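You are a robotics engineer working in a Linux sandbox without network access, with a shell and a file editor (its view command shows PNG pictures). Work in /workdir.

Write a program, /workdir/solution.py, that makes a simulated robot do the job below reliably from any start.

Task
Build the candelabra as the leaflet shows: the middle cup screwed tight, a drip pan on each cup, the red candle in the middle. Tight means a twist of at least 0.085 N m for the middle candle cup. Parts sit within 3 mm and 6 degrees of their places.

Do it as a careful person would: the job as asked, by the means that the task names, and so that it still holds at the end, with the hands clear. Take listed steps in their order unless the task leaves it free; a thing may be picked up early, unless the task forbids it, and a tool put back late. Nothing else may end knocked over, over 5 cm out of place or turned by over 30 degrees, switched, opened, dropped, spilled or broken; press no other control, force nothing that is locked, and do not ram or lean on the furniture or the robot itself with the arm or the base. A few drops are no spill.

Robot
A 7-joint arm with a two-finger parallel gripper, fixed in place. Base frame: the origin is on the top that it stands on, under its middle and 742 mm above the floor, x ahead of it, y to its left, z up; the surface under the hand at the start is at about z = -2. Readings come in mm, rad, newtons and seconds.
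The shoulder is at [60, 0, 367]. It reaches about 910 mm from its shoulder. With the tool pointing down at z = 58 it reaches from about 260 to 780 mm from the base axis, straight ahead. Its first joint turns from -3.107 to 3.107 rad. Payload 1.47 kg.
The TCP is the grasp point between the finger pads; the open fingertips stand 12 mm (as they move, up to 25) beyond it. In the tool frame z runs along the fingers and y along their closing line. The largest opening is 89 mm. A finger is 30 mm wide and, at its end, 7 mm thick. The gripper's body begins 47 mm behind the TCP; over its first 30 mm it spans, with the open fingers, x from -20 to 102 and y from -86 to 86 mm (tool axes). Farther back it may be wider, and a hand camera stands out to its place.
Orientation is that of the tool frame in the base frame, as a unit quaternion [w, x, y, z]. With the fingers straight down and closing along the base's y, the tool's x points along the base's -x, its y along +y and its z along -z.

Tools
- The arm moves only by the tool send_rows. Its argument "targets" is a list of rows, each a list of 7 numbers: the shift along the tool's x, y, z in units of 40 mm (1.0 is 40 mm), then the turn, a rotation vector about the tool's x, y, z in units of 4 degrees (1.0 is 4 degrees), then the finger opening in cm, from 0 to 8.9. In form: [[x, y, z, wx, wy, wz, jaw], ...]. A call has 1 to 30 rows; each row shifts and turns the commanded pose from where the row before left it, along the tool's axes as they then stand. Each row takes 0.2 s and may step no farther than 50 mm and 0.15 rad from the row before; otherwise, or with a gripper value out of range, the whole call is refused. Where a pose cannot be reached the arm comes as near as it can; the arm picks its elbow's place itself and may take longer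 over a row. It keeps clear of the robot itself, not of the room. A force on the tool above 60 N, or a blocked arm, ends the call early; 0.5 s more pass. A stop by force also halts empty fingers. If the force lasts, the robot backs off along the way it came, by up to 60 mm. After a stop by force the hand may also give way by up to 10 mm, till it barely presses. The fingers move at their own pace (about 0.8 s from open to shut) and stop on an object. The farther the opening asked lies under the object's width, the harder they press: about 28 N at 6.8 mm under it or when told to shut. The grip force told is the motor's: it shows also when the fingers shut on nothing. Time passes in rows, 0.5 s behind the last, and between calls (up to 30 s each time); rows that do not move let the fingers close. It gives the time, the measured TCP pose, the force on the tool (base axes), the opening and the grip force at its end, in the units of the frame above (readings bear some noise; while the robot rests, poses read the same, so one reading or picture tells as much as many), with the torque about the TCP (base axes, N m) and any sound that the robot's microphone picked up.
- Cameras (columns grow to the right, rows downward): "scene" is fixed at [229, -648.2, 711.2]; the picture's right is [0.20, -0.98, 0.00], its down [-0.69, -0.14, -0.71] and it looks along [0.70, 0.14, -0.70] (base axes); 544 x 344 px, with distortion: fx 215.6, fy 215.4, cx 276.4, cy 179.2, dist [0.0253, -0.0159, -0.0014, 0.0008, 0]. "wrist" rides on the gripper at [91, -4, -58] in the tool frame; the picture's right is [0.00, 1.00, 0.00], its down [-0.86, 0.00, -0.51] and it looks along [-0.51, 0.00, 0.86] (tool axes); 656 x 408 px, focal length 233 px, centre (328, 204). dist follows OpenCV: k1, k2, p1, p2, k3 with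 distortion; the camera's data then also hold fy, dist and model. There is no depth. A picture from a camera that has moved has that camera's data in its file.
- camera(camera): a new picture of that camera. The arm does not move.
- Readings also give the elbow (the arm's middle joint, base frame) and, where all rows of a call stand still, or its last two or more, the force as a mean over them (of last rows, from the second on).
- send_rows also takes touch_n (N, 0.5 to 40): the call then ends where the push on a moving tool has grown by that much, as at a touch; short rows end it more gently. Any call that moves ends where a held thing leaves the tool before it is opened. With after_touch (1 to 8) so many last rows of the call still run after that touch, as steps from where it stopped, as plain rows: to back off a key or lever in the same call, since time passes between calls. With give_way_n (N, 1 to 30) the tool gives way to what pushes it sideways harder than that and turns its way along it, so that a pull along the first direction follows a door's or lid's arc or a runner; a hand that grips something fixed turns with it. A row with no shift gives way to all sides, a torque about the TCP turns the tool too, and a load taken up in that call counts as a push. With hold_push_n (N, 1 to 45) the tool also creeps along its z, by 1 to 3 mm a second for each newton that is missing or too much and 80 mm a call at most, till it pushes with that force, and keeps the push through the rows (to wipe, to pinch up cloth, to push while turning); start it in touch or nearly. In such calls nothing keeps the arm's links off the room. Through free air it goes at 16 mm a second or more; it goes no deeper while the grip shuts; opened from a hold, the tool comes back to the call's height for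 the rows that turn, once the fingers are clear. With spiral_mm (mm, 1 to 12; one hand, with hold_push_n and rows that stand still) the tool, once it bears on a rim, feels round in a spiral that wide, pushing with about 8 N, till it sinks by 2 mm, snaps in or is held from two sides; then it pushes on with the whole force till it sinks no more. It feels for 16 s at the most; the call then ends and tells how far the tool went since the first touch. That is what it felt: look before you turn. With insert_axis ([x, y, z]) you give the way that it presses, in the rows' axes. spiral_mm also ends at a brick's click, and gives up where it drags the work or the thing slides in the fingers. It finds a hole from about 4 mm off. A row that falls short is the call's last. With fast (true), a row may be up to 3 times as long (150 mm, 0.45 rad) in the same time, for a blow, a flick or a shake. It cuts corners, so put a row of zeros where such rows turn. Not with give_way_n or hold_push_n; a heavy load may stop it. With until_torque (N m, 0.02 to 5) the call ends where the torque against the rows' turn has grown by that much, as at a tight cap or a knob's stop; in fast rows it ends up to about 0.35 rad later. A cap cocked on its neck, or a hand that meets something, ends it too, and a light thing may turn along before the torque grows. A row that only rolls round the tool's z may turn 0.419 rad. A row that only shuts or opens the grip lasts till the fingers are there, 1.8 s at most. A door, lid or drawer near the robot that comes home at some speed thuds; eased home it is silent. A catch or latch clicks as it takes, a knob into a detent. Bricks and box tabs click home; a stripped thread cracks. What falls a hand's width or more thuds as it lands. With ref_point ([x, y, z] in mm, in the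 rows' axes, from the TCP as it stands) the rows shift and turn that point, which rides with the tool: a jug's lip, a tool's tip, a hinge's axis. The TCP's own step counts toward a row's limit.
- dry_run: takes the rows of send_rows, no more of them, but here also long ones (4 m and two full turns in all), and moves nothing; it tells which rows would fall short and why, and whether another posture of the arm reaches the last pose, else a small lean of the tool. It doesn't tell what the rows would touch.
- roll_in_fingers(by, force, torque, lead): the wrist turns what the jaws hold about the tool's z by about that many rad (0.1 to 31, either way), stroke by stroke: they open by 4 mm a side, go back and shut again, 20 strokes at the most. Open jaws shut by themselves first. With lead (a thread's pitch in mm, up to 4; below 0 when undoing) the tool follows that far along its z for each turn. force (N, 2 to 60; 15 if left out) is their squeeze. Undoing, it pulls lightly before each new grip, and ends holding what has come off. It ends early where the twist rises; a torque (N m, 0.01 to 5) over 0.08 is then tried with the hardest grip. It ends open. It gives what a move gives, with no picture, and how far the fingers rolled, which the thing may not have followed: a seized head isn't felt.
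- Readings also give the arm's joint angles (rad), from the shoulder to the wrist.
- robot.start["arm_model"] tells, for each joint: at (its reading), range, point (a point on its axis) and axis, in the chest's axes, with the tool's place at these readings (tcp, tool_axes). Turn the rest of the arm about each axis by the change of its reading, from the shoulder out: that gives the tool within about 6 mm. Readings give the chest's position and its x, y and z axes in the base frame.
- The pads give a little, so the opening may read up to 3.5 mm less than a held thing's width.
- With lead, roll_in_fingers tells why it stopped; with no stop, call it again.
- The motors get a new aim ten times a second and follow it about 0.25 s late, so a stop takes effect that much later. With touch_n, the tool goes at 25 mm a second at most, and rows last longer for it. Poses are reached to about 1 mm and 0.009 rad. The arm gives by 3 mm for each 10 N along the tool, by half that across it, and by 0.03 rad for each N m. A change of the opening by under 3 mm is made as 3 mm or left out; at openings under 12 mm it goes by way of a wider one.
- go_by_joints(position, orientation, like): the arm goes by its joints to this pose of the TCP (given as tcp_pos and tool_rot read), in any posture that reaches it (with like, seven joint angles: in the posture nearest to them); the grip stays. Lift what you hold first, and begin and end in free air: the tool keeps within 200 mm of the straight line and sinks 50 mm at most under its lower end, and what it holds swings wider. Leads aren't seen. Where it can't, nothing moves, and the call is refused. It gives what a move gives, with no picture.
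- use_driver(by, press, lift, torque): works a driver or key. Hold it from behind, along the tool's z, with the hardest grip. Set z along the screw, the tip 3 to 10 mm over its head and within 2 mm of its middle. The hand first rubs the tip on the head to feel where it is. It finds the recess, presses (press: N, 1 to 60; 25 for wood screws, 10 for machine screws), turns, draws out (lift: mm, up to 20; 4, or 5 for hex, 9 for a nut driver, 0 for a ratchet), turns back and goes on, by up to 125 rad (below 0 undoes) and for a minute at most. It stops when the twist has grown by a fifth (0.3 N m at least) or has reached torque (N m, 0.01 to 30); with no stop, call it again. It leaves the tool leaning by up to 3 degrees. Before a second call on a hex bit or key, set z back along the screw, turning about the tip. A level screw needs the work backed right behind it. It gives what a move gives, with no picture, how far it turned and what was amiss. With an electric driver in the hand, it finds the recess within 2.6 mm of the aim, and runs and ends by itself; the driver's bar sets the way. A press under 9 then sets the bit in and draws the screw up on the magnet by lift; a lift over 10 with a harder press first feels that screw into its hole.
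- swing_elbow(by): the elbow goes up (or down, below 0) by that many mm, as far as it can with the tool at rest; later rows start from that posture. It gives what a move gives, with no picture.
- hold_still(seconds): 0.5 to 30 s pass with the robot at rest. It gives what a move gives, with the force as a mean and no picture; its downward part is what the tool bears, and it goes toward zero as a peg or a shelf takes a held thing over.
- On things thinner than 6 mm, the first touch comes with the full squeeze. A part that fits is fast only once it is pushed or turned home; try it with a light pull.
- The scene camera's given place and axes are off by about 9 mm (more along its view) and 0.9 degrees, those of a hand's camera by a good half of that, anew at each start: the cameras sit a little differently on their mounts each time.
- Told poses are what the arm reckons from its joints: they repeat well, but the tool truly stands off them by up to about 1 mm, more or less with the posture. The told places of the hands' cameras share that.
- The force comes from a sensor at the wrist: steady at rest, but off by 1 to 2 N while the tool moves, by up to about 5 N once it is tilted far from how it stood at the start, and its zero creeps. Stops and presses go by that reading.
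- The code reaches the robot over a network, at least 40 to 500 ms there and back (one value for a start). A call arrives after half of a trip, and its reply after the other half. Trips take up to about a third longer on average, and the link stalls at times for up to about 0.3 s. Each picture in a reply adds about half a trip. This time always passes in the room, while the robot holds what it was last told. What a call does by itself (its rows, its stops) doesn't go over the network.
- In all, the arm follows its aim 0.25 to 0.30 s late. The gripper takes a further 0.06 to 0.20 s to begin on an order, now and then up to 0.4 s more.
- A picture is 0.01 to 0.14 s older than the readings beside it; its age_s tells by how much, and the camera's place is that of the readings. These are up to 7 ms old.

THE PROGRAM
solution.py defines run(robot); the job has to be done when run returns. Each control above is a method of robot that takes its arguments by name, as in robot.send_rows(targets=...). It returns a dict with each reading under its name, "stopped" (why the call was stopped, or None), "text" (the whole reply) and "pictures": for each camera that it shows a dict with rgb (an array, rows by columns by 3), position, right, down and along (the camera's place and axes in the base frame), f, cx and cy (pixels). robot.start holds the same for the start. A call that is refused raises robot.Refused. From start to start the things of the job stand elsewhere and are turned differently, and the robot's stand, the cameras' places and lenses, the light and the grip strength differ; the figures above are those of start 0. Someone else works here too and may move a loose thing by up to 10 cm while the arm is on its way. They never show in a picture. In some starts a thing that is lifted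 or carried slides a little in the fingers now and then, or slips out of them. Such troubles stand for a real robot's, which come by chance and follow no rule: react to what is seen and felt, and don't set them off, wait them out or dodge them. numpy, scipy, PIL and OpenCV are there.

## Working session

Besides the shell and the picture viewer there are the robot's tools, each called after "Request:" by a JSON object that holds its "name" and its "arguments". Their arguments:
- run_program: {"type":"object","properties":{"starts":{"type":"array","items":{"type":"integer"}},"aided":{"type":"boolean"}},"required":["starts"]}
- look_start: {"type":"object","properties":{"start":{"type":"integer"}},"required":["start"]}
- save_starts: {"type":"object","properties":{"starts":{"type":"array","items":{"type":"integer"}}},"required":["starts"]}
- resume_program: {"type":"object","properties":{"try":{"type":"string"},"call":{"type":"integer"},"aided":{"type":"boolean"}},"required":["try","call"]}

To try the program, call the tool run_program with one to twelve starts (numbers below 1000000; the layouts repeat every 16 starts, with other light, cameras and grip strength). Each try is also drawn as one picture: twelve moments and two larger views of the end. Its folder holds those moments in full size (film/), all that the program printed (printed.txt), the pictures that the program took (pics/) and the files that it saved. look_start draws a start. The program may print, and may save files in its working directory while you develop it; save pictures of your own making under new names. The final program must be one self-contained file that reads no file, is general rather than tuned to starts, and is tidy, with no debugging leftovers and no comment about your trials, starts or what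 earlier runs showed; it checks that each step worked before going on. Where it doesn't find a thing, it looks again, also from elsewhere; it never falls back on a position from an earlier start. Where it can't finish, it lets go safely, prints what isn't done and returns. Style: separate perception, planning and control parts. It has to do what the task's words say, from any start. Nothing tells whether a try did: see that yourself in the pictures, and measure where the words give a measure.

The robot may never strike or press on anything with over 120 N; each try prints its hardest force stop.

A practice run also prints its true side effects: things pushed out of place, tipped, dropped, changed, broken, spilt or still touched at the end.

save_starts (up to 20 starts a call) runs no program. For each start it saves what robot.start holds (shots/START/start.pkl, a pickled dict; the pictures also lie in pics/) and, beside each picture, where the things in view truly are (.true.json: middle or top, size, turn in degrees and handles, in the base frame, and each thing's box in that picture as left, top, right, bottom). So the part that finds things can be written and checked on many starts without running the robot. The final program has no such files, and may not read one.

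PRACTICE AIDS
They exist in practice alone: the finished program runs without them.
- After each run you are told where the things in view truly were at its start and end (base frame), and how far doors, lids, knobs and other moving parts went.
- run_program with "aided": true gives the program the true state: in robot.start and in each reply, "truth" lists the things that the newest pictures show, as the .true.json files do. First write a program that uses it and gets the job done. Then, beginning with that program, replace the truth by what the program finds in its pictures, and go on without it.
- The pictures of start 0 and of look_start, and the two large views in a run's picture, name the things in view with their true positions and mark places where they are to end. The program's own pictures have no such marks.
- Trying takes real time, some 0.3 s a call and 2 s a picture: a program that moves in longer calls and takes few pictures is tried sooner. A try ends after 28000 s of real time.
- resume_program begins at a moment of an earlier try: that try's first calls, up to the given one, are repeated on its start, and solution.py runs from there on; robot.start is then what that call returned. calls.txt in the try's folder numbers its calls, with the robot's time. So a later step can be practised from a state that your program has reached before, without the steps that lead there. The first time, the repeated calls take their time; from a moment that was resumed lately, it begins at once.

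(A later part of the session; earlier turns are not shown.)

Request:
{"name": "run_program", "arguments": {"starts": [16,18,24,17,19,25,26,27,28,29,31,32], "aided": true}}

```text
start 16: the program ran to its end; ended at 2746 s after 1487 calls; force stops 0; side effects: none; picture: runs/026_start16/film.png
truly, at the start (base frame, mm): candelabra foot middle [608.0, -259.0, 72.0], turned 98.0 degrees; wooden column middle [750.0, -273.0, 21.0], turned -53.0 degrees; brass hub middle [492.0, -137.0, 14.0], turned 52.0 degrees; candle arm middle [414.0, -546.0, 32.0], turned -28.0 degrees; candle arm middle [428.0, -266.0, 32.0], turned 136.0 degrees; candle arm middle [613.0, -507.0, 32.0], turned -119.0 degrees; candle arm middle [317.0, -335.0, 9.0], turned -36.0 degrees; flanged wooden collar middle [532.0, -56.0, 14.0], turned 117.0 degrees; drip pan middle [646.0, -373.0, 6.0], turned -23.0 degrees; green candle middle [692.0, 51.0, 63.0], turned 101.0 degrees; drip pan middle [827.0, -171.0, 6.0], turned 19.0 degrees; green candle middle [720.0, 92.0, 63.0], turned 177.0 degrees; drip pan middle [883.0, -49.0, 6.0], turned 131.0 degrees; green candle middle [748.0, 133.0, 63.0], turned -75.0 degrees; drip pan middle [710.0, -140.0, 6.0], turned 162.0 degrees; green candle middle [636.0, -31.0, 63.0], turned -93.0 degrees
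truly, at the end (base frame, mm): candelabra foot middle [608.0, -259.0, 72.0], turned 98.0 degrees; wooden column middle [608.0, -259.0, 38.0], turned 53.0 degrees; brass hub middle [608.0, -259.0, 76.0], turned 98.0 degrees; candle arm middle [599.0, -195.0, 96.0], turned 98.0 degrees; candle arm middle [617.0, -324.0, 93.0], turned -82.0 degrees; candle arm middle [673.0, -250.0, 93.0], turned 8.0 degrees; candle arm middle [544.0, -269.0, 96.0], turned -172.0 degrees; flanged wooden collar middle [608.0, -259.0, 117.0], turned 148.0 degrees; drip pan middle [607.0, -259.0, 175.0], turned 33.0 degrees; green candle middle [509.0, -275.0, 167.0], turned 48.0 degrees; drip pan middle [709.0, -247.0, 127.0], turned 10.0 degrees; green candle middle [711.0, -247.0, 163.0], turned 130.0 degrees; drip pan middle [596.0, -160.0, 131.0], turned 22.0 degrees; green candle middle [624.0, -362.0, 163.0], turned -122.0 degrees; drip pan middle [509.0, -275.0, 131.0], turned 137.0 degrees; green candle middle [597.0, -160.0, 167.0], turned -106.0 degrees
Trying again: the fingers missed the arm.
Trying again: the collar left the fingers.
Trying again: a part is not where it was.
The candelabra is built, and each part was seen to sit in its place.

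start 18: the program ran to its end; ended at 2307 s after 1344 calls; force stops 0; side effects: none; picture: runs/026_start18/film.png
truly, at the start (base frame, mm): candelabra foot middle [325.0, -273.0, 61.0], turned 176.0 degrees; wooden column middle [506.0, -549.0, 17.0], turned 15.0 degrees; brass hub middle [520.0, -369.0, 10.0], turned -179.0 degrees; candle arm middle [161.0, -649.0, 6.0], turned 75.0 degrees; candle arm middle [318.0, -675.0, 26.0], turned -151.0 degrees; candle arm middle [482.0, -642.0, 26.0], turned 131.0 degrees; candle arm middle [245.0, -407.0, 26.0], turned 57.0 degrees; flanged wooden collar middle [458.0, -260.0, 11.0], turned 175.0 degrees; drip pan middle [523.0, -163.0, 4.0], turned -21.0 degrees; green candle middle [252.0, -96.0, 53.0], turned 178.0 degrees; drip pan middle [466.0, -46.0, 4.0], turned 121.0 degrees; green candle middle [251.0, 33.0, 53.0], turned -34.0 degrees; drip pan middle [483.0, 96.0, 4.0], turned -137.0 degrees; green candle middle [250.0, 76.0, 53.0], turned 45.0 degrees; drip pan middle [446.0, -182.0, 4.0], turned -102.0 degrees; green candle middle [252.0, -53.0, 53.0], turned -157.0 degrees
truly, at the end (base frame, mm): candelabra foot middle [363.0, -224.0, 61.0], turned -123.0 degrees; wooden column middle [364.0, -224.0, 31.0], turned -164.0 degrees; brass hub middle [363.0, -224.0, 65.0], turned -123.0 degrees; candle arm middle [333.0, -270.0, 82.0], turned -123.0 degrees; candle arm middle [411.0, -254.0, 81.0], turned -33.0 degrees; candle arm middle [394.0, -176.0, 79.0], turned 57.0 degrees; candle arm middle [316.0, -192.0, 79.0], turned 147.0 degrees; flanged wooden collar middle [363.0, -223.0, 100.0], turned -126.0 degrees; drip pan middle [316.0, -296.0, 112.0], turned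 -50.0 degrees; green candle middle [411.0, -148.0, 139.0], turned 170.0 degrees; drip pan middle [437.0, -270.0, 112.0], turned 94.0 degrees; green candle middle [315.0, -295.0, 143.0], turned -121.0 degrees; drip pan middle [410.0, -149.0, 108.0], turned -139.0 degrees; green candle middle [437.0, -269.0, 143.0], turned -9.0 degrees; drip pan middle [291.0, -175.0, 108.0], turned -153.0 degrees; green candle middle [290.0, -173.0, 139.0], turned -160.0 degrees
The candelabra is built, and each part was seen to sit in its place.

start 24: the program ran to its end; ended at 2336 s after 1187 calls; force stops 0; side effects: none; picture: runs/026_start24/film.png
truly, at the start (base frame, mm): candelabra foot middle [539.0, -79.0, 68.0], turned 133.0 degrees; wooden column middle [576.0, -224.0, 18.0], turned 126.0 degrees; brass hub middle [450.0, -231.0, 11.0], turned 125.0 degrees; candle arm middle [810.0, -62.0, 29.0], turned 147.0 degrees; candle arm middle [793.0, -317.0, 29.0], turned 29.0 degrees; candle arm middle [665.0, -161.0, 29.0], turned -133.0 degrees; candle arm middle [586.0, -334.0, 29.0], turned -53.0 degrees; flanged wooden collar middle [573.0, 66.0, 12.0], turned -146.0 degrees; drip pan middle [452.0, 5.0, 4.0], turned -46.0 degrees; green candle middle [328.0, -32.0, 59.0], turned -80.0 degrees; drip pan middle [494.0, 65.0, 4.0], turned 96.0 degrees; green candle middle [285.0, -11.0, 59.0], turned 88.0 degrees; drip pan middle [327.0, 212.0, 4.0], turned -7.0 degrees; green candle middle [372.0, -53.0, 59.0], turned -48.0 degrees; drip pan middle [647.0, -16.0, 4.0], turned 3.0 degrees; green candle middle [415.0, -74.0, 59.0], turned -144.0 degrees
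truly, at the end (base frame, mm): candelabra foot middle [501.0, -141.0, 68.0], turned -167.0 degrees; wooden column middle [501.0, -141.0, 35.0], turned -152.0 degrees; brass hub middle [501.0, -141.0, 72.0], turned -167.0 degrees; candle arm middle [440.0, -155.0, 91.0], turned -167.0 degrees; candle arm middle [517.0, -202.0, 91.0], turned -77.0 degrees; candle arm middle [563.0, -125.0, 89.0], turned 13.0 degrees; candle arm middle [487.0, -78.0, 89.0], turned 103.0 degrees; flanged wooden collar middle [501.0, -140.0, 112.0], turned -94.0 degrees; drip pan middle [502.0, -140.0, 169.0], turned -138.0 degrees; green candle middle [406.0, -162.0, 161.0], turned -91.0 degrees; drip pan middle [526.0, -236.0, 126.0], turned 72.0 degrees; green candle middle [480.0, -42.0, 157.0], turned 89.0 degrees; drip pan middle [479.0, -44.0, 122.0], turned -62.0 degrees; green candle middle [526.0, -235.0, 161.0], turned -67.0 degrees; drip pan middle [407.0, -162.0, 126.0], turned -26.0 degrees; green candle middle [599.0, -115.0, 157.0], turned -10.0 degrees
The candelabra is built, and each part was seen to sit in its place.

start 17: the program ran to its end; ended at 2046 s after 1088 calls; force stops 0; side effects: none; picture: runs/026_start17/film.png
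truly, at the start (base frame, mm): candelabra foot middle [508.0, -61.0, 59.0], turned 134.0 degrees; wooden column middle [368.0, 47.0, 14.0], turned 4.0 degrees; brass hub middle [595.0, 63.0, 8.0], turned 71.0 degrees; candle arm middle [681.0, -74.0, 24.0], turned -131.0 degrees; candle arm middle [497.0, -285.0, 24.0], turned -23.0 degrees; candle arm middle [712.0, -347.0, 24.0], turned -117.0 degrees; candle arm middle [581.0, -370.0, 24.0], turned -63.0 degrees; flanged wooden collar middle [831.0, -250.0, 8.0], turned 12.0 degrees; drip pan middle [527.0, 163.0, 1.0], turned -27.0 degrees; green candle middle [243.0, 114.0, 50.0], turned -51.0 degrees; drip pan middle [450.0, 217.0, 1.0], turned 161.0 degrees; green candle middle [269.0, 80.0, 50.0], turned 13.0 degrees; drip pan middle [395.0, 280.0, 1.0], turned 136.0 degrees; green candle middle [192.0, 183.0, 50.0], turned 76.0 degrees; drip pan middle [424.0, 79.0, 1.0], turned 67.0 degrees; green candle middle [294.0, 45.0, 50.0], turned -149.0 degrees
truly, at the end (base frame, mm): candelabra foot middle [509.0, -61.0, 59.0], turned -173.0 degrees; wooden column middle [509.0, -61.0, 29.0], turned 48.0 degrees; brass hub middle [509.0, -61.0, 62.0], turned 97.0 degrees; candle arm middle [565.0, -54.0, 77.0], turned 7.0 degrees; candle arm middle [502.0, -5.0, 77.0], turned 97.0 degrees; candle arm middle [516.0, -117.0, 79.0], turned -83.0 degrees; candle arm middle [453.0, -68.0, 79.0], turned -173.0 degrees; flanged wooden collar middle [509.0, -61.0, 97.0], turned 171.0 degrees; drip pan middle [521.0, -147.0, 110.0], turned -69.0 degrees; green candle middle [522.0, -147.0, 141.0], turned -46.0 degrees; drip pan middle [423.0, -71.0, 110.0], turned 109.0 degrees; green candle middle [500.0, 28.0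, 137.0], turned -46.0 degrees; drip pan middle [499.0, 27.0, 106.0], turned 103.0 degrees; green candle middle [598.0, -49.0, 137.0], turned 13.0 degrees; drip pan middle [509.0, -61.0, 148.0], turned 32.0 degrees; green candle middle [423.0, -70.0, 141.0], turned -154.0 degrees
The candelabra is built, and each part was seen to sit in its place.

start 19: the program ran to its end; ended at 2201 s after 1184 calls; force stops 0; side effects: none; picture: runs/026_start19/film.png
truly, at the start (base frame, mm): candelabra foot middle [509.0, 61.0, 63.0], turned 60.0 degrees; wooden column middle [505.0, 248.0, 15.0], turned -97.0 degrees; brass hub middle [713.0, 90.0, 8.0], turned 77.0 degrees; candle arm middle [725.0, -167.0, 29.0], turned 94.0 degrees; candle arm middle [579.0, -39.0, 4.0], turned -140.0 degrees; candle arm middle [820.0, 60.0, 22.0], turned -62.0 degrees; candle arm middle [585.0, -178.0, 25.0], turned 133.0 degrees; flanged wooden collar middle [393.0, 414.0, 9.0], turned -15.0 degrees; drip pan middle [360.0, 0.0, 1.0], turned -121.0 degrees; green candle middle [244.0, 143.0, 54.0], turned 58.0 degrees; drip pan middle [421.0, 265.0, 1.0], turned 137.0 degrees; green candle middle [282.0, 118.0, 54.0], turned -125.0 degrees; drip pan middle [342.0, 351.0, 1.0], turned 80.0 degrees; green candle middle [166.0, 194.0, 54.0], turned 29.0 degrees; drip pan middle [361.0, 186.0, 1.0], turned -96.0 degrees; green candle middle [321.0, 93.0, 54.0], turned 80.0 degrees
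truly, at the end (base frame, mm): candelabra foot middle [509.0, 61.0, 63.0], turned 129.0 degrees; wooden column middle [509.0, 61.0, 31.0], turned -178.0 degrees; brass hub middle [509.0, 61.0, 67.0], turned -141.0 degrees; candle arm middle [462.0, 23.0, 85.0], turned -141.0 degrees; candle arm middle [557.0, 99.0, 82.0], turned 39.0 degrees; candle arm middle [472.0, 108.0, 85.0], turned 129.0 degrees; candle arm middle [548.0, 14.0, 82.0], turned -51.0 degrees; flanged wooden collar middle [509.0, 61.0, 104.0], turned 16.0 degrees; drip pan middle [510.0, 61.0, 159.0], turned -81.0 degrees; green candle middle [438.0, 2.0, 151.0], turned 28.0 degrees; drip pan middle [584.0, 120.0, 114.0], turned 111.0 degrees; green candle middle [585.0, 120.0, 147.0], turned 96.0 degrees; drip pan middle [569.0, -13.0, 114.0], turned 58.0 degrees; green candle middle [570.0, -13.0, 147.0], turned -8.0 degrees; drip pan middle [451.0, 135.0, 118.0], turned -119.0 degrees; green candle middle [453.0, 135.0, 151.0], turned 114.0 degrees
Trying again: the drip pan was moved.
The candelabra is built, and each part was seen to sit in its place.

start 25: the program ran to its end; ended at 2495 s after 1242 calls; force stops 0; side effects: none; picture: runs/026_start25/film.png
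truly, at the start (base frame, mm): candelabra foot middle [461.0, 29.0, 57.0], turned 135.0 degrees; wooden column middle [586.0, -40.0, 13.0], turned 14.0 degrees; brass hub middle [653.0, 129.0, 6.0], turned -68.0 degrees; candle arm middle [768.0, 35.0, 22.0], turned 177.0 degrees; candle arm middle [750.0, -143.0, 3.0], turned 60.0 degrees; candle arm middle [598.0, -235.0, 22.0], turned -34.0 degrees; candle arm middle [433.0, -115.0, 22.0], turned 179.0 degrees; flanged wooden collar middle [703.0, 62.0, 7.0], turned 37.0 degrees; drip pan middle [415.0, 256.0, 0.0], turned -18.0 degrees; green candle middle [242.0, 146.0, 49.0], turned 55.0 degrees; drip pan middle [379.0, 309.0, 0.0], turned 158.0 degrees; green candle middle [205.0, 168.0, 49.0], turned -38.0 degrees; drip pan middle [288.0, 357.0, 0.0], turned -80.0 degrees; green candle middle [168.0, 191.0, 49.0], turned 13.0 degrees; drip pan middle [393.0, 181.0, 0.0], turned -113.0 degrees; green candle middle [279.0, 123.0, 49.0], turned -42.0 degrees
truly, at the end (base frame, mm): candelabra foot middle [459.0, 28.0, 57.0], turned -161.0 degrees; wooden column middle [459.0, 28.0, 27.0], turned -157.0 degrees; brass hub middle [459.0, 28.0, 61.0], turned 19.0 degrees; candle arm middle [406.0, 10.0, 78.0], turned -161.0 degrees; candle arm middle [479.0, -25.0, 78.0], turned -71.0 degrees; candle arm middle [441.0, 82.0, 76.0], turned 109.0 degrees; candle arm middle [513.0, 48.0, 76.0], turned 19.0 degrees; flanged wooden collar middle [459.0, 29.0, 96.0], turned 96.0 degrees; drip pan middle [543.0, 60.0, 105.0], turned -49.0 degrees; green candle middle [431.0, 114.0, 136.0], turned 1.0 degrees; drip pan middle [377.0, 1.0, 109.0], turned 118.0 degrees; green candle middle [490.0, -53.0, 140.0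], turned -39.0 degrees; drip pan middle [431.0, 112.0, 105.0], turned -117.0 degrees; green candle middle [544.0, 60.0, 136.0], turned -110.0 degrees; drip pan middle [460.0, 29.0, 147.0], turned 148.0 degrees; green candle middle [377.0, 2.0, 140.0], turned -57.0 degrees
The candelabra is built, and each part was seen to sit in its place.

start 26: the program ran to its end; ended at 3497 s after 1671 calls; force stops 0; side effects: none; picture: runs/026_start26/film.png
truly, at the start (base frame, mm): candelabra foot middle [473.0, 346.0, 62.0], turned -158.0 degrees; wooden column middle [478.0, 219.0, 14.0], turned 153.0 degrees; brass hub middle [310.0, 408.0, 7.0], turned 62.0 degrees; candle arm middle [666.0, 520.0, 2.0], turned -80.0 degrees; candle arm middle [738.0, 188.0, 24.0], turned -164.0 degrees; candle arm middle [577.0, 500.0, 24.0], turned -33.0 degrees; candle arm middle [614.0, 201.0, 24.0], turned 158.0 degrees; flanged wooden collar middle [359.0, 516.0, 7.0], turned 8.0 degrees; drip pan middle [243.0, 500.0, 0.0], turned -2.0 degrees; green candle middle [152.0, 278.0, 53.0], turned 169.0 degrees; drip pan middle [216.0, 398.0, 0.0], turned -150.0 degrees; green candle middle [106.0, 274.0, 53.0], turned 116.0 degrees; drip pan middle [56.0, 449.0, 0.0], turned -28.0 degrees; green candle middle [59.0, 270.0, 53.0], turned 113.0 degrees; drip pan middle [398.0, 220.0, 0.0], turned -35.0 degrees; green candle middle [246.0, 287.0, 53.0], turned 67.0 degrees
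truly, at the end (base frame, mm): candelabra foot middle [475.0, 337.0, 62.0], turned -107.0 degrees; wooden column middle [475.0, 337.0, 30.0], turned 116.0 degrees; brass hub middle [475.0, 337.0, 66.0], turned 73.0 degrees; candle arm middle [493.0, 396.0, 82.0], turned 73.0 degrees; candle arm middle [457.0, 279.0, 85.0], turned -107.0 degrees; candle arm middle [416.0, 355.0, 82.0], turned 163.0 degrees; candle arm middle [534.0, 320.0, 85.0], turned -17.0 degrees; flanged wooden collar middle [475.0, 337.0, 105.0], turned 66.0 degrees; drip pan middle [447.0, 248.0, 118.0], turned -15.0 degrees; green candle middle [502.0, 431.0, 148.0], turned 58.0 degrees; drip pan middle [567.0, 311.0, 118.0], turned 178.0 degrees; green candle middle [382.0, 367.0, 148.0], turned 87.0 degrees; drip pan middle [384.0, 365.0, 114.0], turned -77.0 degrees; green candle middle [566.0, 312.0, 152.0], turned 55.0 degrees; drip pan middle [475.0, 337.0, 160.0], turned -66.0 degrees; green candle middle [446.0, 247.0, 152.0], turned 75.0 degrees
Trying again: the green candle has turned in the fingers.
Trying again: a part is not where it was.
The candelabra is built, and each part was seen to sit in its place.

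start 27: the program ran to its end; ended at 2397 s after 1164 calls; force stops 0; side effects: none; picture: runs/026_start27/film.png
truly, at the start (base frame, mm): candelabra foot middle [455.0, -108.0, 68.0], turned -135.0 degrees; wooden column middle [624.0, -30.0, 20.0], turned 140.0 degrees; brass hub middle [558.0, 27.0, 14.0], turned 150.0 degrees; candle arm middle [717.0, -233.0, 33.0], turned 177.0 degrees; candle arm middle [834.0, -229.0, 30.0], turned 121.0 degrees; candle arm middle [694.0, -373.0, 30.0], turned -174.0 degrees; candle arm middle [540.0, -376.0, 30.0], turned 95.0 degrees; flanged wooden collar middle [499.0, -297.0, 14.0], turned 161.0 degrees; drip pan middle [413.0, 52.0, 7.0], turned -5.0 degrees; green candle middle [292.0, 25.0, 59.0], turned 105.0 degrees; drip pan middle [454.0, 219.0, 7.0], turned 124.0 degrees; green candle middle [236.0, 97.0, 59.0], turned 180.0 degrees; drip pan middle [389.0, 270.0, 7.0], turned -79.0 degrees; green candle middle [208.0, 133.0, 59.0], turned -37.0 degrees; drip pan middle [450.0, 136.0, 7.0], turned 20.0 degrees; green candle middle [319.0, -11.0, 59.0], turned -118.0 degrees
truly, at the end (base frame, mm): candelabra foot middle [458.0, -102.0, 68.0], turned -139.0 degrees; wooden column middle [459.0, -102.0, 36.0], turned -2.0 degrees; brass hub middle [458.0, -102.0, 71.0], turned 41.0 degrees; candle arm middle [503.0, -62.0, 87.0], turned 41.0 degrees; candle arm middle [498.0, -146.0, 89.0], turned -49.0 degrees; candle arm middle [413.0, -141.0, 89.0], turned -139.0 degrees; candle arm middle [419.0, -56.0, 87.0], turned 131.0 degrees; flanged wooden collar middle [459.0, -102.0, 109.0], turned 131.0 degrees; drip pan middle [458.0, -102.0, 162.0], turned -32.0 degrees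; green candle middle [528.0, -38.0, 151.0], turned 64.0 degrees; drip pan middle [398.0, -30.0, 118.0], turned 92.0 degrees; green candle middle [389.0, -161.0, 155.0], turned 173.0 degrees; drip pan middle [528.0, -38.0, 118.0], turned -122.0 degrees; green candle middle [521.0, -169.0, 155.0], turned -96.0 degrees; drip pan middle [389.0, -162.0, 122.0], turned -18.0 degrees; green candle middle [397.0, -29.0, 151.0], turned -149.0 degrees
The candelabra is built, and each part was seen to sit in its place.

start 28: the program ran to its end; ended at 1896 s after 971 calls; force stops 0; side effects: none; picture: runs/026_start28/film.png
truly, at the start (base frame, mm): candelabra foot middle [558.0, -4.0, 66.0], turned -127.0 degrees; wooden column middle [407.0, -6.0, 20.0], turned 53.0 degrees; brass hub middle [649.0, 41.0, 13.0], turned -76.0 degrees; candle arm middle [877.0, -70.0, 30.0], turned -34.0 degrees; candle arm middle [882.0, -165.0, 30.0], turned 47.0 degrees; candle arm middle [590.0, -345.0, 30.0], turned 162.0 degrees; candle arm middle [759.0, -260.0, 30.0], turned -15.0 degrees; flanged wooden collar middle [557.0, -158.0, 14.0], turned 94.0 degrees; drip pan middle [491.0, 96.0, 6.0], turned -20.0 degrees; green candle middle [280.0, 137.0, 57.0], turned -56.0 degrees; drip pan middle [423.0, 145.0, 6.0], turned 73.0 degrees; green candle middle [312.0, 106.0, 57.0], turned -7.0 degrees; drip pan middle [294.0, 306.0, 6.0], turned 52.0 degrees; green candle middle [216.0, 200.0, 57.0], turned -180.0 degrees; drip pan middle [604.0, 148.0, 6.0], turned 76.0 degrees; green candle middle [344.0, 74.0, 57.0], turned -67.0 degrees
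truly, at the end (base frame, mm): candelabra foot middle [557.0, -4.0, 66.0], turned -127.0 degrees; wooden column middle [557.0, -4.0, 35.0], turned 46.0 degrees; brass hub middle [557.0, -4.0, 70.0], turned -127.0 degrees; candle arm middle [593.0, 43.0, 85.0], turned 53.0 degrees; candle arm middle [882.0, -165.0, 30.0], turned 47.0 degrees; candle arm middle [604.0, -39.0, 88.0], turned -37.0 degrees; candle arm middle [510.0, 32.0, 85.0], turned 143.0 degrees; flanged wooden collar middle [557.0, -158.0, 14.0], turned 94.0 degrees; drip pan middle [482.0, -199.0, 6.0], turned -58.0 degrees; green candle middle [280.0, 137.0, 57.0], turned -56.0 degrees; drip pan middle [442.0, 88.0, 6.0], turned 72.0 degrees; green candle middle [312.0, 106.0, 57.0], turned -7.0 degrees; drip pan middle [294.0, 306.0, 6.0], turned 52.0 degrees; green candle middle [216.0, 200.0, 57.0], turned -180.0 degrees; drip pan middle [604.0, 148.0, 6.0], turned 76.0 degrees; green candle middle [344.0, 74.0, 57.0], turned -67.0 degrees
Trying again: there is no way to take the arm.
Trying again: there is no way to take the arm.
Trying again: there is no way to take the arm.
Stopped: too many tries have failed. Not done: second arm, collar, middle cup, drip pan on the first arm, drip pan on the second arm, drip pan on the third arm, drip pan on the fourth arm, drip pan on the middle cup, green candle on the first arm, green candle on the second arm, green candle on the third arm, green candle on the fourth arm, red candle on the middle cup.

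start 29: the program ran to its end; ended at 2655 s after 1268 calls; force stops 0; side effects: none; picture: runs/026_start29/film.png
truly, at the start (base frame, mm): candelabra foot middle [376.0, 361.0, 60.0], turned -178.0 degrees; wooden column middle [435.0, 487.0, 13.0], turned 125.0 degrees; brass hub middle [375.0, 530.0, 6.0], turned 133.0 degrees; candle arm middle [714.0, 269.0, 2.0], turned 176.0 degrees; candle arm middle [681.0, 212.0, 23.0], turned 31.0 degrees; candle arm middle [794.0, 353.0, 23.0], turned -127.0 degrees; candle arm middle [546.0, 310.0, 23.0], turned 72.0 degrees; flanged wooden collar middle [539.0, 411.0, 7.0], turned -167.0 degrees; drip pan middle [491.0, 505.0, -1.0], turned 66.0 degrees; green candle middle [193.0, 261.0, 51.0], turned 5.0 degrees; drip pan middle [286.0, 475.0, -1.0], turned -155.0 degrees; green candle middle [107.0, 291.0, 51.0], turned 75.0 degrees; drip pan middle [44.0, 501.0, -1.0], turned 66.0 degrees; green candle middle [64.0, 307.0, 51.0], turned 115.0 degrees; drip pan middle [246.0, 369.0, -1.0], turned 36.0 degrees; green candle middle [236.0, 246.0, 51.0], turned -20.0 degrees
truly, at the end (base frame, mm): candelabra foot middle [376.0, 368.0, 60.0], turned -115.0 degrees; wooden column middle [376.0, 368.0, 28.0], turned 140.0 degrees; brass hub middle [376.0, 368.0, 64.0], turned 155.0 degrees; candle arm middle [430.0, 344.0, 82.0], turned -25.0 degrees; candle arm middle [350.0, 314.0, 82.0], turned -115.0 degrees; candle arm middle [321.0, 394.0, 80.0], turned 155.0 degrees; candle arm middle [401.0, 423.0, 79.0], turned 65.0 degrees; flanged wooden collar middle [376.0, 368.0, 101.0], turned -83.0 degrees; drip pan middle [460.0, 332.0, 114.0], turned 36.0 degrees; green candle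 middle [336.0, 286.0, 148.0], turned -9.0 degrees; drip pan middle [377.0, 368.0, 155.0], turned -170.0 degrees; green candle middle [415.0, 456.0, 144.0], turned 178.0 degrees; drip pan middle [291.0, 409.0, 111.0], turned 40.0 degrees; green candle middle [291.0, 410.0, 144.0], turned 91.0 degrees; drip pan middle [336.0, 285.0, 114.0], turned 23.0 degrees; green candle middle [460.0, 332.0, 148.0], turned -144.0 degrees
The candelabra is built, and each part was seen to sit in its place.

start 31: the program ran to its end; ended at 2491 s after 1345 calls; force stops 0; side effects: none; picture: runs/026_start31/film.png
truly, at the start (base frame, mm): candelabra foot middle [542.0, 10.0, 61.0], turned 121.0 degrees; wooden column middle [657.0, 110.0, 13.0], turned 164.0 degrees; brass hub middle [540.0, -131.0, 6.0], turned -103.0 degrees; candle arm middle [606.0, -77.0, 23.0], turned 139.0 degrees; candle arm middle [758.0, -260.0, 23.0], turned -80.0 degrees; candle arm middle [664.0, -247.0, 23.0], turned 112.0 degrees; candle arm middle [712.0, 12.0, 23.0], turned -84.0 degrees; flanged wooden collar middle [565.0, 128.0, 6.0], turned -23.0 degrees; drip pan middle [491.0, 148.0, -1.0], turned -137.0 degrees; green candle middle [276.0, 76.0, 51.0], turned -61.0 degrees; drip pan middle [425.0, 264.0, -1.0], turned 172.0 degrees; green candle middle [310.0, 45.0, 51.0], turned 33.0 degrees; drip pan middle [313.0, 277.0, -1.0], turned 65.0 degrees; green candle middle [208.0, 138.0, 51.0], turned 146.0 degrees; drip pan middle [372.0, 125.0, -1.0], turned -169.0 degrees; green candle middle [345.0, 14.0, 51.0], turned -58.0 degrees
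truly, at the end (base frame, mm): candelabra foot middle [542.0, 8.0, 61.0], turned -178.0 degrees; wooden column middle [542.0, 8.0, 28.0], turned -21.0 degrees; brass hub middle [542.0, 8.0, 64.0], turned 92.0 degrees; candle arm middle [541.0, 69.0, 80.0], turned 92.0 degrees; candle arm middle [545.0, -52.0, 82.0], turned -88.0 degrees; candle arm middle [482.0, 7.0, 83.0], turned -178.0 degrees; candle arm middle [603.0, 11.0, 80.0], turned 2.0 degrees; flanged wooden collar middle [542.0, 8.0, 102.0], turned 9.0 degrees; drip pan middle [542.0, 8.0, 156.0], turned 175.0 degrees; green candle middle [449.0, 7.0, 149.0], turned -77.0 degrees; drip pan middle [449.0, 6.0, 115.0], turned 137.0 degrees; green candle middle [638.0, 13.0, 145.0], turned -92.0 degrees; drip pan middle [541.0, 103.0, 111.0], turned 34.0 degrees; green candle middle [541.0, 104.0, 145.0], turned 105.0 degrees; drip pan middle [547.0, -85.0, 115.0], turned 156.0 degrees; green candle middle [547.0, -84.0, 149.0], turned 153.0 degrees
The candelabra is built, and each part was seen to sit in its place.

start 32: the program ran to its end; ended at 2587 s after 1282 calls; force stops 0; side effects: none; picture: runs/026_start32/film.png
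truly, at the start (base frame, mm): candelabra foot middle [608.0, -259.0, 72.0], turned 98.0 degrees; wooden column middle [750.0, -273.0, 21.0], turned -53.0 degrees; brass hub middle [492.0, -137.0, 14.0], turned 52.0 degrees; candle arm middle [412.0, -545.0, 32.0], turned -28.0 degrees; candle arm middle [426.0, -264.0, 32.0], turned 136.0 degrees; candle arm middle [611.0, -512.0, 32.0], turned -119.0 degrees; candle arm middle [327.0, -360.0, 28.0], turned -7.0 degrees; flanged wooden collar middle [532.0, -56.0, 14.0], turned 117.0 degrees; drip pan middle [646.0, -373.0, 6.0], turned -23.0 degrees; green candle middle [692.0, 51.0, 63.0], turned 101.0 degrees; drip pan middle [827.0, -171.0, 6.0], turned 19.0 degrees; green candle middle [720.0, 92.0, 63.0], turned 177.0 degrees; drip pan middle [883.0, -49.0, 6.0], turned 131.0 degrees; green candle middle [748.0, 133.0, 63.0], turned -75.0 degrees; drip pan middle [710.0, -140.0, 6.0], turned 162.0 degrees; green candle middle [636.0, -31.0, 63.0], turned -93.0 degrees
truly, at the end (base frame, mm): candelabra foot middle [608.0, -258.0, 72.0], turned 140.0 degrees; wooden column middle [608.0, -258.0, 38.0], turned 95.0 degrees; brass hub middle [608.0, -258.0, 76.0], turned 140.0 degrees; candle arm middle [567.0, -308.0, 96.0], turned -130.0 degrees; candle arm middle [658.0, -299.0, 93.0], turned -40.0 degrees; candle arm middle [650.0, -207.0, 93.0], turned 50.0 degrees; candle arm middle [558.0, -216.0, 96.0], turned 140.0 degrees; flanged wooden collar middle [608.0, -258.0, 117.0], turned 157.0 degrees; drip pan middle [674.0, -180.0, 127.0], turned 3.0 degrees; green candle middle [532.0, -193.0, 167.0], turned 69.0 degrees; drip pan middle [687.0, -323.0, 127.0], turned 8.0 degrees; green candle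 middle [675.0, -179.0, 163.0], turned 159.0 degrees; drip pan middle [532.0, -193.0, 131.0], turned 4.0 degrees; green candle middle [689.0, -323.0, 163.0], turned -107.0 degrees; drip pan middle [608.0, -258.0, 175.0], turned -135.0 degrees; green candle middle [545.0, -336.0, 167.0], turned -160.0 degrees
The candelabra is built, and each part was seen to sit in its place.
```

```bash
cd /workdir && cp -r src dev/src_026; for s in 17 16; do echo == $s; grep -nE "until_torque|tighten|run_down|screw|SEAT middle" runs/026_start$s/log.txt | cut -c1-230 | sed 's/sum=\[[^]]*\]//; s/{.until_torque.: 0.085}//' | tail -14; done
```

```text
== 17
837:[547]     send n=30   t=1052 p=[508.8 -60.6 154.9] F=[ 0.4  0.5 -0.4] w=27.3 Tz=-0.03   
841:[551]     send n=30   t=1066 p=[508.7 -60.7 155.8] F=[-0.3 -0.4  0.1] w=26.1 Tz=-0.04   
845:[555]     send n=30   t=1080 p=[508.9 -60.8 155. ] F=[0.9 0.2 0. ] w=27.3 Tz=-0.02   
849:[559]     send n=30   t=1095 p=[508.9 -60.9 154.9] F=[ 0.8 -0.4 -0.2] w=26.5 Tz=-0.02   
853:[563]     send n=30   t=1109 p=[508.8 -60.8 154.9] F=[ 0.4 -0.2 -0.1] w=27.3 Tz=-0.01   
857:[567]     send n=30   t=1123 p=[508.8 -60.9 155.1] F=[0.4 0.1 0. ] w=26.5 Tz=-0.01   
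861:[571]     send n=30   t=1137 p=[508.9 -61.3 155.2] F=[ 0.6 -0.1 -0.1] w=27.3 Tz=-0.02   
865:[575]     send n=30   t=1152 p=[508.8 -60.7 151.6] F=[ 1.2 -0.2  0.1] w=26.5 Tz=-0.01   
869:[579]     send n=30   t=1165 p=[508.9 -61.2 151.4] F=[ 1.  -0.6 -0.3] w=27.3 Tz=-0.02   
873:[583]     send n=30   t=1180 p=[508.6 -61.3 151.3] F=[ 0.8 -0.2  0.3] w=26.5 Tz=-0.03   
877:[587]     send n=30   t=1193 p=[509.2 -61.2 151.7] F=[0.2 0.1 0. ] w=27.3 Tz=-0.1 stopped in row 18: the torque grew by the amount asked; the commanded pose is now the measured one  
884:[593] tighten  -> True  
886:[594] run_down  -> 0.34  
890:[596] screw  -> None  
== 16
1345:[895]     send n=30   t=1711 p=[ 607.4 -259.2  178.3] F=[ 0.  -0.1  0.5] w=31.2 Tz=-0.02   
1349:[899]     send n=30   t=1724 p=[ 607.5 -258.8  178.4] F=[0.3 0.  0.9] w=30.5 Tz=-0.01   
1353:[903]     send n=30   t=1737 p=[ 607.4 -259.   178.6] F=[0.6 0.  0.7] w=31.2 Tz=0.0   
1357:[907]     send n=30   t=1751 p=[ 607.8 -258.9  178.2] F=[0.4 0.  0.6] w=30.5 Tz=-0.02   
1361:[911]     send n=30   t=1765 p=[ 607.6 -259.7  177.8] F=[ 0.9 -0.6  0.4] w=31.2 Tz=-0.02   
1365:[915]     send n=30   t=1779 p=[ 607.7 -259.2  178.6] F=[ 0.5 -0.2  0.8] w=30.5 Tz=-0.01   
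1369:[919]     send n=30   t=1792 p=[ 607.8 -259.   178.4] F=[ 0.4 -0.3  0.9] w=31.2 Tz=0.0   
1373:[923]     send n=30   t=1806 p=[ 607.6 -258.9  178.6] F=[ 1.  -0.4  0.7] w=30.5 Tz=-0.03   
1377:[927]     send n=30   t=1820 p=[ 607.8 -258.9  178.5] F=[ 0.3 -0.3  0.8] w=31.2 Tz=-0.03   
1381:[931]     send n=30   t=1829 p=[ 607.9 -259.2  178.8] F=[ 0.9 -0.2  0.5] w=30.5 Tz=-0.12 stopped in row 10: the torque grew by the amount asked; the commanded pose is now the measured one 
1399:[948] tighten  -> True  
1401:[949] run_down  -> 0.57  
1405:[951] SEAT middle cup 1 share=0.86 misfit=0.29 off=[-0.15  0.08  0.67] deg=0.3 
1406:[951] screw  -> None  
```

```bash
cd /workdir && for s in 16 17 18 19 24 25 26 27 29 31 32; do echo "$s strokes=$(grep -c until_torque runs/026_start$s/log.txt) $(grep -E "tighten|run_down|SEAT middle" runs/026_start$s/log.txt | cut -c1-70 | sed 's/^\[[0-9]*\]//' | tr '\n' ' ')"; done
```

```text
16 strokes=18  tighten  -> True    run_down  -> 0.57    SEAT middle cup 1 share=0.86 misfit=0.29 off=[-0.15  0.08  0.67] 
17 strokes=15  tighten  -> True    run_down  -> 0.34   
18 strokes=16  tighten  -> True    run_down  -> 0.28   
19 strokes=17  tighten  -> True    run_down  -> 0.36   
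24 strokes=16  tighten  -> True    run_down  -> 0.38   
25 strokes=20  tighten  -> True    run_down  -> 0.86   
26 strokes=25  tighten  -> False    tighten  -> False    tighten  -> False    tighten  -> False    tighten  -> False    tighten  -> False    tighten  -> False    tighten  -> False    tighten  -> False    tighten  -> False    tighten  -> False    tighten  -> False    tighten  -> False    tighten  -> True    run_down  -> 1.18  cpu=1.7 
27 strokes=15  tighten  -> False    tighten  -> True    run_down  -> 1.04    SEAT middle cup 1 share=0.81 misfit=0.50 off=[0.11 0.   1.2 ] de 
29 strokes=20  tighten  -> True    run_down  -> 0.38   
31 strokes=19  tighten  -> True    run_down  -> 0.45   
32 strokes=18  tighten  -> False    tighten  -> True    run_down  -> 0.53   
```

```bash
cd /workdir && sed -n '826,845p;872,890p' runs/026_start17/log.txt | cut -c1-200 | sed 's/{.until_torque.: 0.085}//; s/stopped in row/row/; s/the torque grew.*//'; for s in 26 27 32; do echo == $s; grep -E "until_torque" runs/026_start$s/log.txt | sed -E 's/.*p=\[[^]]* ([-0-9.]+) *\] F.*w=([0-9.]+) Tz=([-0-9.]+) *(stopped in row ([0-9]+))?.*/\1 w\2 T\3 r\5/' | tr '\n' '|'; echo; done
```

```text
[536]     send n=1 sum=[ 0. -0.  0.]  t=1012 p=[508.6 -60.9 155.9] F=[ 0.1 -0.6 -0.2] w=42.9 Tz=-0.01   
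[537]     send n=19 sum=[0.   0.03 0.35]  t=1016 p=[508.6 -60.7 155.3] F=[ 0.2 -0.5 -0.1] w=42.9 Tz=-0.01   
[538]     send n=1 sum=[ 0.  0. -0.]  t=1018 p=[508.7 -60.7 155.3] F=[ 0.4 -0.8 -0.2] w=27.3 Tz=-0.01   
[539]     send n=30 sum=[ 0.  0. -0.]  t=1024 p=[508.9 -60.8 155. ] F=[ 0.4  0.1 -0.2] w=27.3 Tz=-0.01   
[540]     send n=1 sum=[ 0. -0.  0.]  t=1026 p=[508.8 -60.8 155.9] F=[ 0.  -0.4 -0.1] w=43.3 Tz=-0.01   
[541]     send n=19 sum=[0.   0.03 0.35]  t=1030 p=[508.8 -60.7 155.3] F=[ 0.1 -0.5 -0.2] w=43.7 Tz=-0.02   
[542]     send n=1 sum=[0. 0. 0.]  t=1032 p=[508.8 -60.8 155.3] F=[ 0.3 -0.5 -0.2] w=26.1 Tz=-0.01   
[543]     send n=30 sum=[0. 0. 0.]  t=1038 p=[508.8 -60.7 155. ] F=[ 0.6 -0.3  0.1] w=26.1 Tz=-0.03   
[544]     send n=1 sum=[ 0. -0. -0.]  t=1039 p=[508.7 -60.7 155.9] F=[ 0.  -0.3  0. ] w=42.9 Tz=-0.01   
[545]     send n=19 sum=[0.   0.03 0.35]  t=1044 p=[508.6 -61.3 155.2] F=[ 0.  -0.4 -0.5] w=42.9 Tz=-0.01   
[546]     send n=1 sum=[ 0.  0. -0.]  t=1045 p=[508.6 -61.1 155.2] F=[-0.2 -0.1 -0.1] w=27.3 Tz=-0.02   
[547]     send n=30 sum=[ 0.  0. -0.]  t=1052 p=[508.8 -60.6 154.9] F=[ 0.4  0.5 -0.4] w=27.3 Tz=-0.03   
[548]     send n=1 sum=[ 0. -0.  0.]  t=1053 p=[508.7 -60.6 155.9] F=[ 0.  -0.2 -0.2] w=43.3 Tz=-0.02   
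[549]     send n=19 sum=[0.01 0.04 0.35]  t=1058 p=[508.5 -61.2 156.1] F=[ 0.1 -0.4 -0.3] w=43.3 Tz=-0.01   
[550]     send n=1 sum=[ 0.  0. -0.]  t=1060 p=[508.4 -61.3 156.1] F=[ 0.3 -0.3 -0.2] w=26.1 Tz=-0.02   
[551]     send n=30 sum=[ 0.  0. -0.]  t=1066 p=[508.7 -60.7 155.8] F=[-0.3 -0.4  0.1] w=26.1 Tz=-0.04   
[552]     send n=1 sum=[ 0. -0.  0.]  t=1068 p=[508.5 -60.7 155.8] F=[-0.1 -0.1  0.1] w=42.9 Tz=-0.02   
[553]     send n=19 sum=[0.01 0.03 0.35]  t=1072 p=[508.8 -61.3 155.3] F=[ 0.4 -0.4 -0.2] w=42.9 Tz=-0.01   
[554]     send n=1 sum=[ 0.  0. -0.]  t=1074 p=[508.8 -61.2 155.4] F=[ 0.1 -0.5  0. ] w=27.3 Tz=-0.01   
[555]     send n=30 sum=[ 0.  0. -0.]  t=1080 p=[508.9 -60.8 155. ] F=[0.9 0.2 0. ] w=27.3 Tz=-0.02   
[582]     send n=1 sum=[ 0.  0. -0.]  t=1173 p=[508.9 -60.7 151.6] F=[ 0.3 -0.2 -0.1] w=26.5 Tz=-0.01   
[583]     send n=30 sum=[ 0.  0. -0.]  t=1180 p=[508.6 -61.3 151.3] F=[ 0.8 -0.2  0.3] w=26.5 Tz=-0.03   
[584]     send n=1 sum=[ 0. -0. -0.]  t=1181 p=[508.6 -61.4 152.2] F=[ 0.2 -0.2  0. ] w=42.9 Tz=-0.01   
[585]     send n=19 sum=[0.   0.03 0.35]  t=1186 p=[508.9 -60.7 151.8] F=[ 0.2 -0.4 -0.3] w=42.9 Tz=-0.02   
[586]     send n=1 sum=[ 0.  0. -0.]  t=1187 p=[508.8 -60.9 151.9] F=[-0.2 -0.1  0.2] w=27.3 Tz=-0.01   
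[587]     send n=30 sum=[0. 0. 0.]  t=1193 p=[509.2 -61.2 151.7] F=[0.2 0.1 0. ] w=27.3 Tz=-0.1 row 18: 
[588]     send n=1 sum=[ 0. -0.  0.]  t=1194 p=[509.2 -61.2 151.6] F=[ 0.2 -0.2  0. ] w=43.3 Tz=-0.02   
[589]     hold  t=1195 p=[509.2 -61.2 151.6] F=[ 0.1 -0.2 -0.1] w=43.3 Tz=-0.02   
[590]     send n=1 sum=[ 0. -0.  0.]  t=1196 p=[509.2 -61.2 151.7] F=[ 0.1 -0.4  0.1] w=27.3 Tz=-0.02   
[591]     send n=1 sum=[ 0. -0.  0.]  t=1197 p=[509.2 -61.2 151.7] F=[-0.1 -0.6 -0.2] w=27.3 Tz=0.06   
[592]     send n=1 sum=[ 0. -0.  0.]  t=1198 p=[509.2 -61.2 151.7] F=[ 0.  -0.6  0. ] w=27.3 Tz=0.05   
[593]     send n=1 sum=[ 0. -0.  0.]  t=1199 p=[509.2 -61.2 151.7] F=[-0.1 -0.5 -0.1] w=27.3 Tz=0.16   
[593] tighten  -> True  
[594]     send n=1 sum=[ 0. -0.  0.]  t=1200 p=[509.2 -61.2 151.6] F=[-0.1 -0.4  0.1] w=42.5 Tz=-0.02   
[594] run_down  -> 0.34  
[595]     hold  t=1201 p=[509.2 -61.2 151.6] F=[-0.2 -0.2  0. ] w=42.5 Tz=-0.02   
[596] view 114
[596] follow_work [[v114]] -> False <foot [508.55 -60.59  58.63] s=0.971 tilt=0.0 yaw=43.7 | candelabra foot err=[-0.45  0.41 -0.37] tilt=0 yaw=-173.0> 
[596] screw  -> None  
== 26
162.3 w29.1 T-0.02 r|162.4 w28.8 T0.0 r|162.4 w29.1 T-0.01 r|162.3 w28.8 T-0.03 r|162.8 w28.8 T-0.03 r|162. w29.1 T-0.01 r|162.4 w28.8 T-0.02 r|162.4 w29.1 T-0.01 r|162.1 w28.8 T-0.02 r|161.9 w29.1 T0.0 r|162.4 w28.5 T0.0 r|159.6 w29.1 T0.03 r|160.5 w28.8 T0.04 r|156.6 w28.5 T-0.01 r11|157.4 w28.5 T0.0 r10|156.9 w28.5 T-0.01 r9|158. w29.1 T-0.01 r8|157.1 w29.1 T0.01 r10|156.1 w28.8 T-0.01 r8|157.7 w29.1 T0.0 r8|156.4 w29.1 T0.0 r8|156.7 w28.8 T-0.04 r9|156.2 w28.5 T-0.01 r7|156.8 w27.9 T-0.01 r7|156.5 w23.7 T0.0 r4|
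== 27
167.9 w27.6 T0.02 r|168.3 w28.8 T0.01 r|168.3 w27.6 T0.01 r|168.5 w28.8 T0.01 r|168.1 w27.6 T0.01 r|168.3 w28.8 T0.01 r|168.1 w27.6 T0.01 r|168.3 w28.8 T0.02 r|164.6 w28.4 T0.04 r|163.9 w28.4 T0.04 r|164.6 w27.6 T0.02 r|163.3 w28.4 T0.01 r|163.6 w27.6 T0.01 r|164.2 w28.8 T0.0 r|163.3 w27.6 T-0.07 r20|
== 32
177.1 w30.4 T0.01 r|177. w30.4 T0.02 r|176.9 w31.3 T0.01 r|175.5 w29.9 T0.02 r|175.4 w31.3 T0.02 r|175.1 w29.9 T0.0 r|175.1 w31.3 T0.0 r|175.4 w29.9 T0.0 r|175.4 w31.3 T0.02 r|172.2 w29.9 T0.01 r|171.6 w31.3 T0.0 r|171.3 w29.9 T0.0 r|171.8 w31.3 T0.0 r|171.6 w29.9 T0.0 r|171.6 w31.3 T0.01 r|171.5 w29.9 T-0.03 r|171.7 w31.3 T0.0 r|172.2 w30.4 T-0.12 r6|
```

```bash
cd /workdir && n=$(grep -n "stopped in row 11: the torque" runs/026_start26/log.txt | head -1 | cut -d: -f1); sed -n "$((n-6)),$((n+27))p" runs/026_start26/log.txt | sed -E 's/ +send//; s/sum=\[[^]]*\]//; s/\{.until_torque.: 0.085\}//; s/stopped in row/row/; s/the torque grew.*//' | cut -c1-150; echo ...; n=$(grep -n "tighten  -> True" runs/026_start26/log.txt | head -1 | cut -d: -f1); sed -n "$((n-14)),$((n+6))p" runs/026_start26/log.txt | sed -E 's/ +send//; s/sum=\[[^]]*\]//; s/\{.until_torque.: 0.085\}//; s/stopped in row/row/; s/the torque grew.*//' | cut -c1-170; grep -n "58[5-8]" runs/026_start17/calls.txt | head -8 | cut -c1-200
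```

```text
[839] n=1   t=1908 p=[474.4 347.1 160.4] F=[-2.5 -7.5  7.7] w=28.8 Tz=0.05   
[840] n=1   t=1909 p=[474.6 348.1 160.6] F=[-2.6 -7.4  8.2] w=28.8 Tz=0.04   
[840] tighten  -> False  
[841] n=1   t=1912 p=[473.9 345.4 159.7] F=[-0.6  1.2  2.3] w=45.3 Tz=-0.01   
[842] n=20   t=1917 p=[470.3 358.8 156.5] F=[-0.5  0.8  2. ] w=45.3 Tz=-0.01   
[843] n=1   t=1918 p=[466.2 359.1 156.9] F=[-9.4 -1.8  7.5] w=28.8 Tz=-0.11   
[844] n=30   t=1922 p=[473.5 357.8 156.6] F=[-1.3  1.7  2. ] w=28.5 Tz=-0.01 row 11: 
[845] n=1   t=1924 p=[473.5 357.8 156.6] F=[-1.1  1.3  2.1] w=44.7 Tz=-0.01   
[846]     hold  t=1925 p=[473.5 357.8 156.6] F=[-0.9  1.2  2.1] w=44.7 Tz=0.0   
[847] n=1   t=1927 p=[473.5 357.8 156.6] F=[-0.9  1.3  2. ] w=28.5 Tz=-0.01   
[848] n=1   t=1928 p=[473.6 357.8 156.6] F=[-0.5  1.   2. ] w=28.5 Tz=0.0   
[849] n=1   t=1929 p=[473.7 357.7 156.6] F=[-0.3  1.   2. ] w=28.5 Tz=0.01   
[850] n=1   t=1931 p=[473.8 357.7 156.6] F=[-0.4  0.9  2.3] w=28.5 Tz=-0.02   
[851] n=1   t=1932 p=[473.9 357.6 156.6] F=[0.  0.8 2.6] w=28.5 Tz=0.0   
[852] n=1   t=1933 p=[473.9 357.6 156.6] F=[2.3 1.4 2.1] w=28.5 Tz=0.02   
[853] n=1   t=1934 p=[474.3 357.4 156.8] F=[2.2 1.5 2. ] w=28.5 Tz=0.03   
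[854] n=1   t=1935 p=[474.3 357.3 156.8] F=[1.8 1.6 2. ] w=28.5 Tz=0.03   
[855] n=1   t=1937 p=[474.4 357.3 156.8] F=[2.2 1.5 1.9] w=28.5 Tz=0.04   
[856] n=1   t=1938 p=[474.5 357.3 156.8] F=[2.  1.5 1.8] w=28.5 Tz=0.03   
[857] n=1   t=1939 p=[474.6 357.2 156.8] F=[1.6 1.3 1.7] w=28.5 Tz=0.03   
[858] n=1   t=1940 p=[474.7 357.2 156.8] F=[ 1.4 -0.6  2.1] w=28.5 Tz=0.03   
[859] n=1   t=1942 p=[474.7 357.1 156.8] F=[ 1.5 -0.7  2.3] w=28.5 Tz=0.03   
[860] n=1   t=1943 p=[474.8 357.1 156.8] F=[ 1.5 -1.1  2.2] w=28.5 Tz=0.04   
[861] n=1   t=1944 p=[474.8 357.1 156.9] F=[ 1.5 -1.1  2.1] w=28.5 Tz=0.03   
[862] n=1   t=1945 p=[474.9 357.1 156.9] F=[ 1.7 -1.3  1.6] w=28.5 Tz=0.04   
[863] n=1   t=1946 p=[475.  357.  156.9] F=[ 1.8 -1.3  2.1] w=28.5 Tz=0.05   
[863] tighten  -> False  
[864] n=1   t=1948 p=[472.9 358.1 156.7] F=[-0.8  0.9  2. ] w=44.7 Tz=0.0   
[865] n=7   t=1950 p=[470.6 358.7 157.3] F=[-0.6  1.1  2. ] w=45.3 Tz=0.0   
[866] n=1   t=1952 p=[465.9 359.7 157.9] F=[-9.4 -2.2  7.3] w=28.8 Tz=-0.12   
[867] n=30   t=1956 p=[473.3 357.4 157.4] F=[-0.4  1.7  2. ] w=28.5 Tz=0.0 row 10: 
[868] n=1   t=1958 p=[473.3 357.4 157.3] F=[-0.8  0.9  1.9] w=44.7 Tz=0.0   
[869]     hold  t=1959 p=[473.3 357.4 157.3] F=[-0.9  1.   1.9] w=44.7 Tz=-0.01   
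[870] n=1   t=1960 p=[473.4 357.4 157.4] F=[-1.1  1.   1.9] w=28.5 Tz=-0.01   
...
[1102] n=1   t=2293 p=[470.9 363.  156.7] F=[0.1 1.2 1.9] w=20.4 Tz=-0.01   
[1103] n=1   t=2294 p=[470.9 363.  156.7] F=[0.3 2.9 1.2] w=20.4 Tz=0.02   
[1104] n=1   t=2296 p=[471.  363.  156.8] F=[0.6 3.3 1.3] w=20.4 Tz=0.04   
[1105] n=1   t=2297 p=[471.1 363.2 156.8] F=[1.  3.4 0.6] w=20.4 Tz=0.04   
[1106] n=1   t=2298 p=[471.2 363.3 156.7] F=[1.1 3.5 0.4] w=20.4 Tz=0.02   
[1107] n=1   t=2299 p=[471.3 363.5 156.7] F=[1.3 3.6 0.6] w=20.4 Tz=0.03   
[1108] n=1   t=2300 p=[471.3 363.6 156.7] F=[2.8 4.5 0.2] w=20.7 Tz=0.07   
[1109] n=1   t=2302 p=[471.3 363.8 156.6] F=[2.9 3.6 0.1] w=20.7 Tz=0.07   
[1110] n=1   t=2303 p=[471.3 363.9 156.7] F=[2.6 3.4 0.3] w=20.7 Tz=0.06   
[1111] n=1   t=2304 p=[471.5 364.  156.7] F=[2.7 3.3 0.2] w=20.7 Tz=0.07   
[1112] n=1   t=2305 p=[471.5 364.1 156.5] F=[ 3.5  4.7 -1. ] w=20.7 Tz=0.08   
[1113] n=1   t=2307 p=[471.7 364.2 156.6] F=[ 3.8  5.  -0.6] w=20.7 Tz=0.09   
[1114] n=1   t=2308 p=[471.7 364.2 156.6] F=[ 3.4  5.1 -0.3] w=20.7 Tz=0.09   
[1115] n=1   t=2309 p=[471.9 364.4 156.6] F=[ 3.8  5.  -0.8] w=21.3 Tz=0.11   
[1115] tighten  -> True  
[1116] n=1   t=2312 p=[472.2 364.2 156.4] F=[-0.8  0.4  1.8] w=45.3 Tz=-0.02   
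[1116] run_down  -> 1.18  cpu=1.7
[1117]     hold  t=2313 p=[472.2 364.2 156.4] F=[-0.8  0.5  1.8] w=45.3 Tz=-0.02   
[1118] view 150
[1118] follow_work [[v150]] -> False <foot [472.2  347.97  61.85] s=1.049 tilt=0.0 yaw=21.9 | candelabra foot err=[-2.8  10.97 -0.15] tilt=0 yaw=-107.0> 
[1118] screw  -> None  cpu=1.8
298:298 586.1 s send_rows
299:299 587.2 s hold_still
300:300 587.4 s camera
585:585 1185.9 s send_rows
586:586 1187.2 s send_rows
587:587 1192.6 s send_rows
588:588 1193.7 s send_rows
824:824 1585.7 s go_by_joints
```

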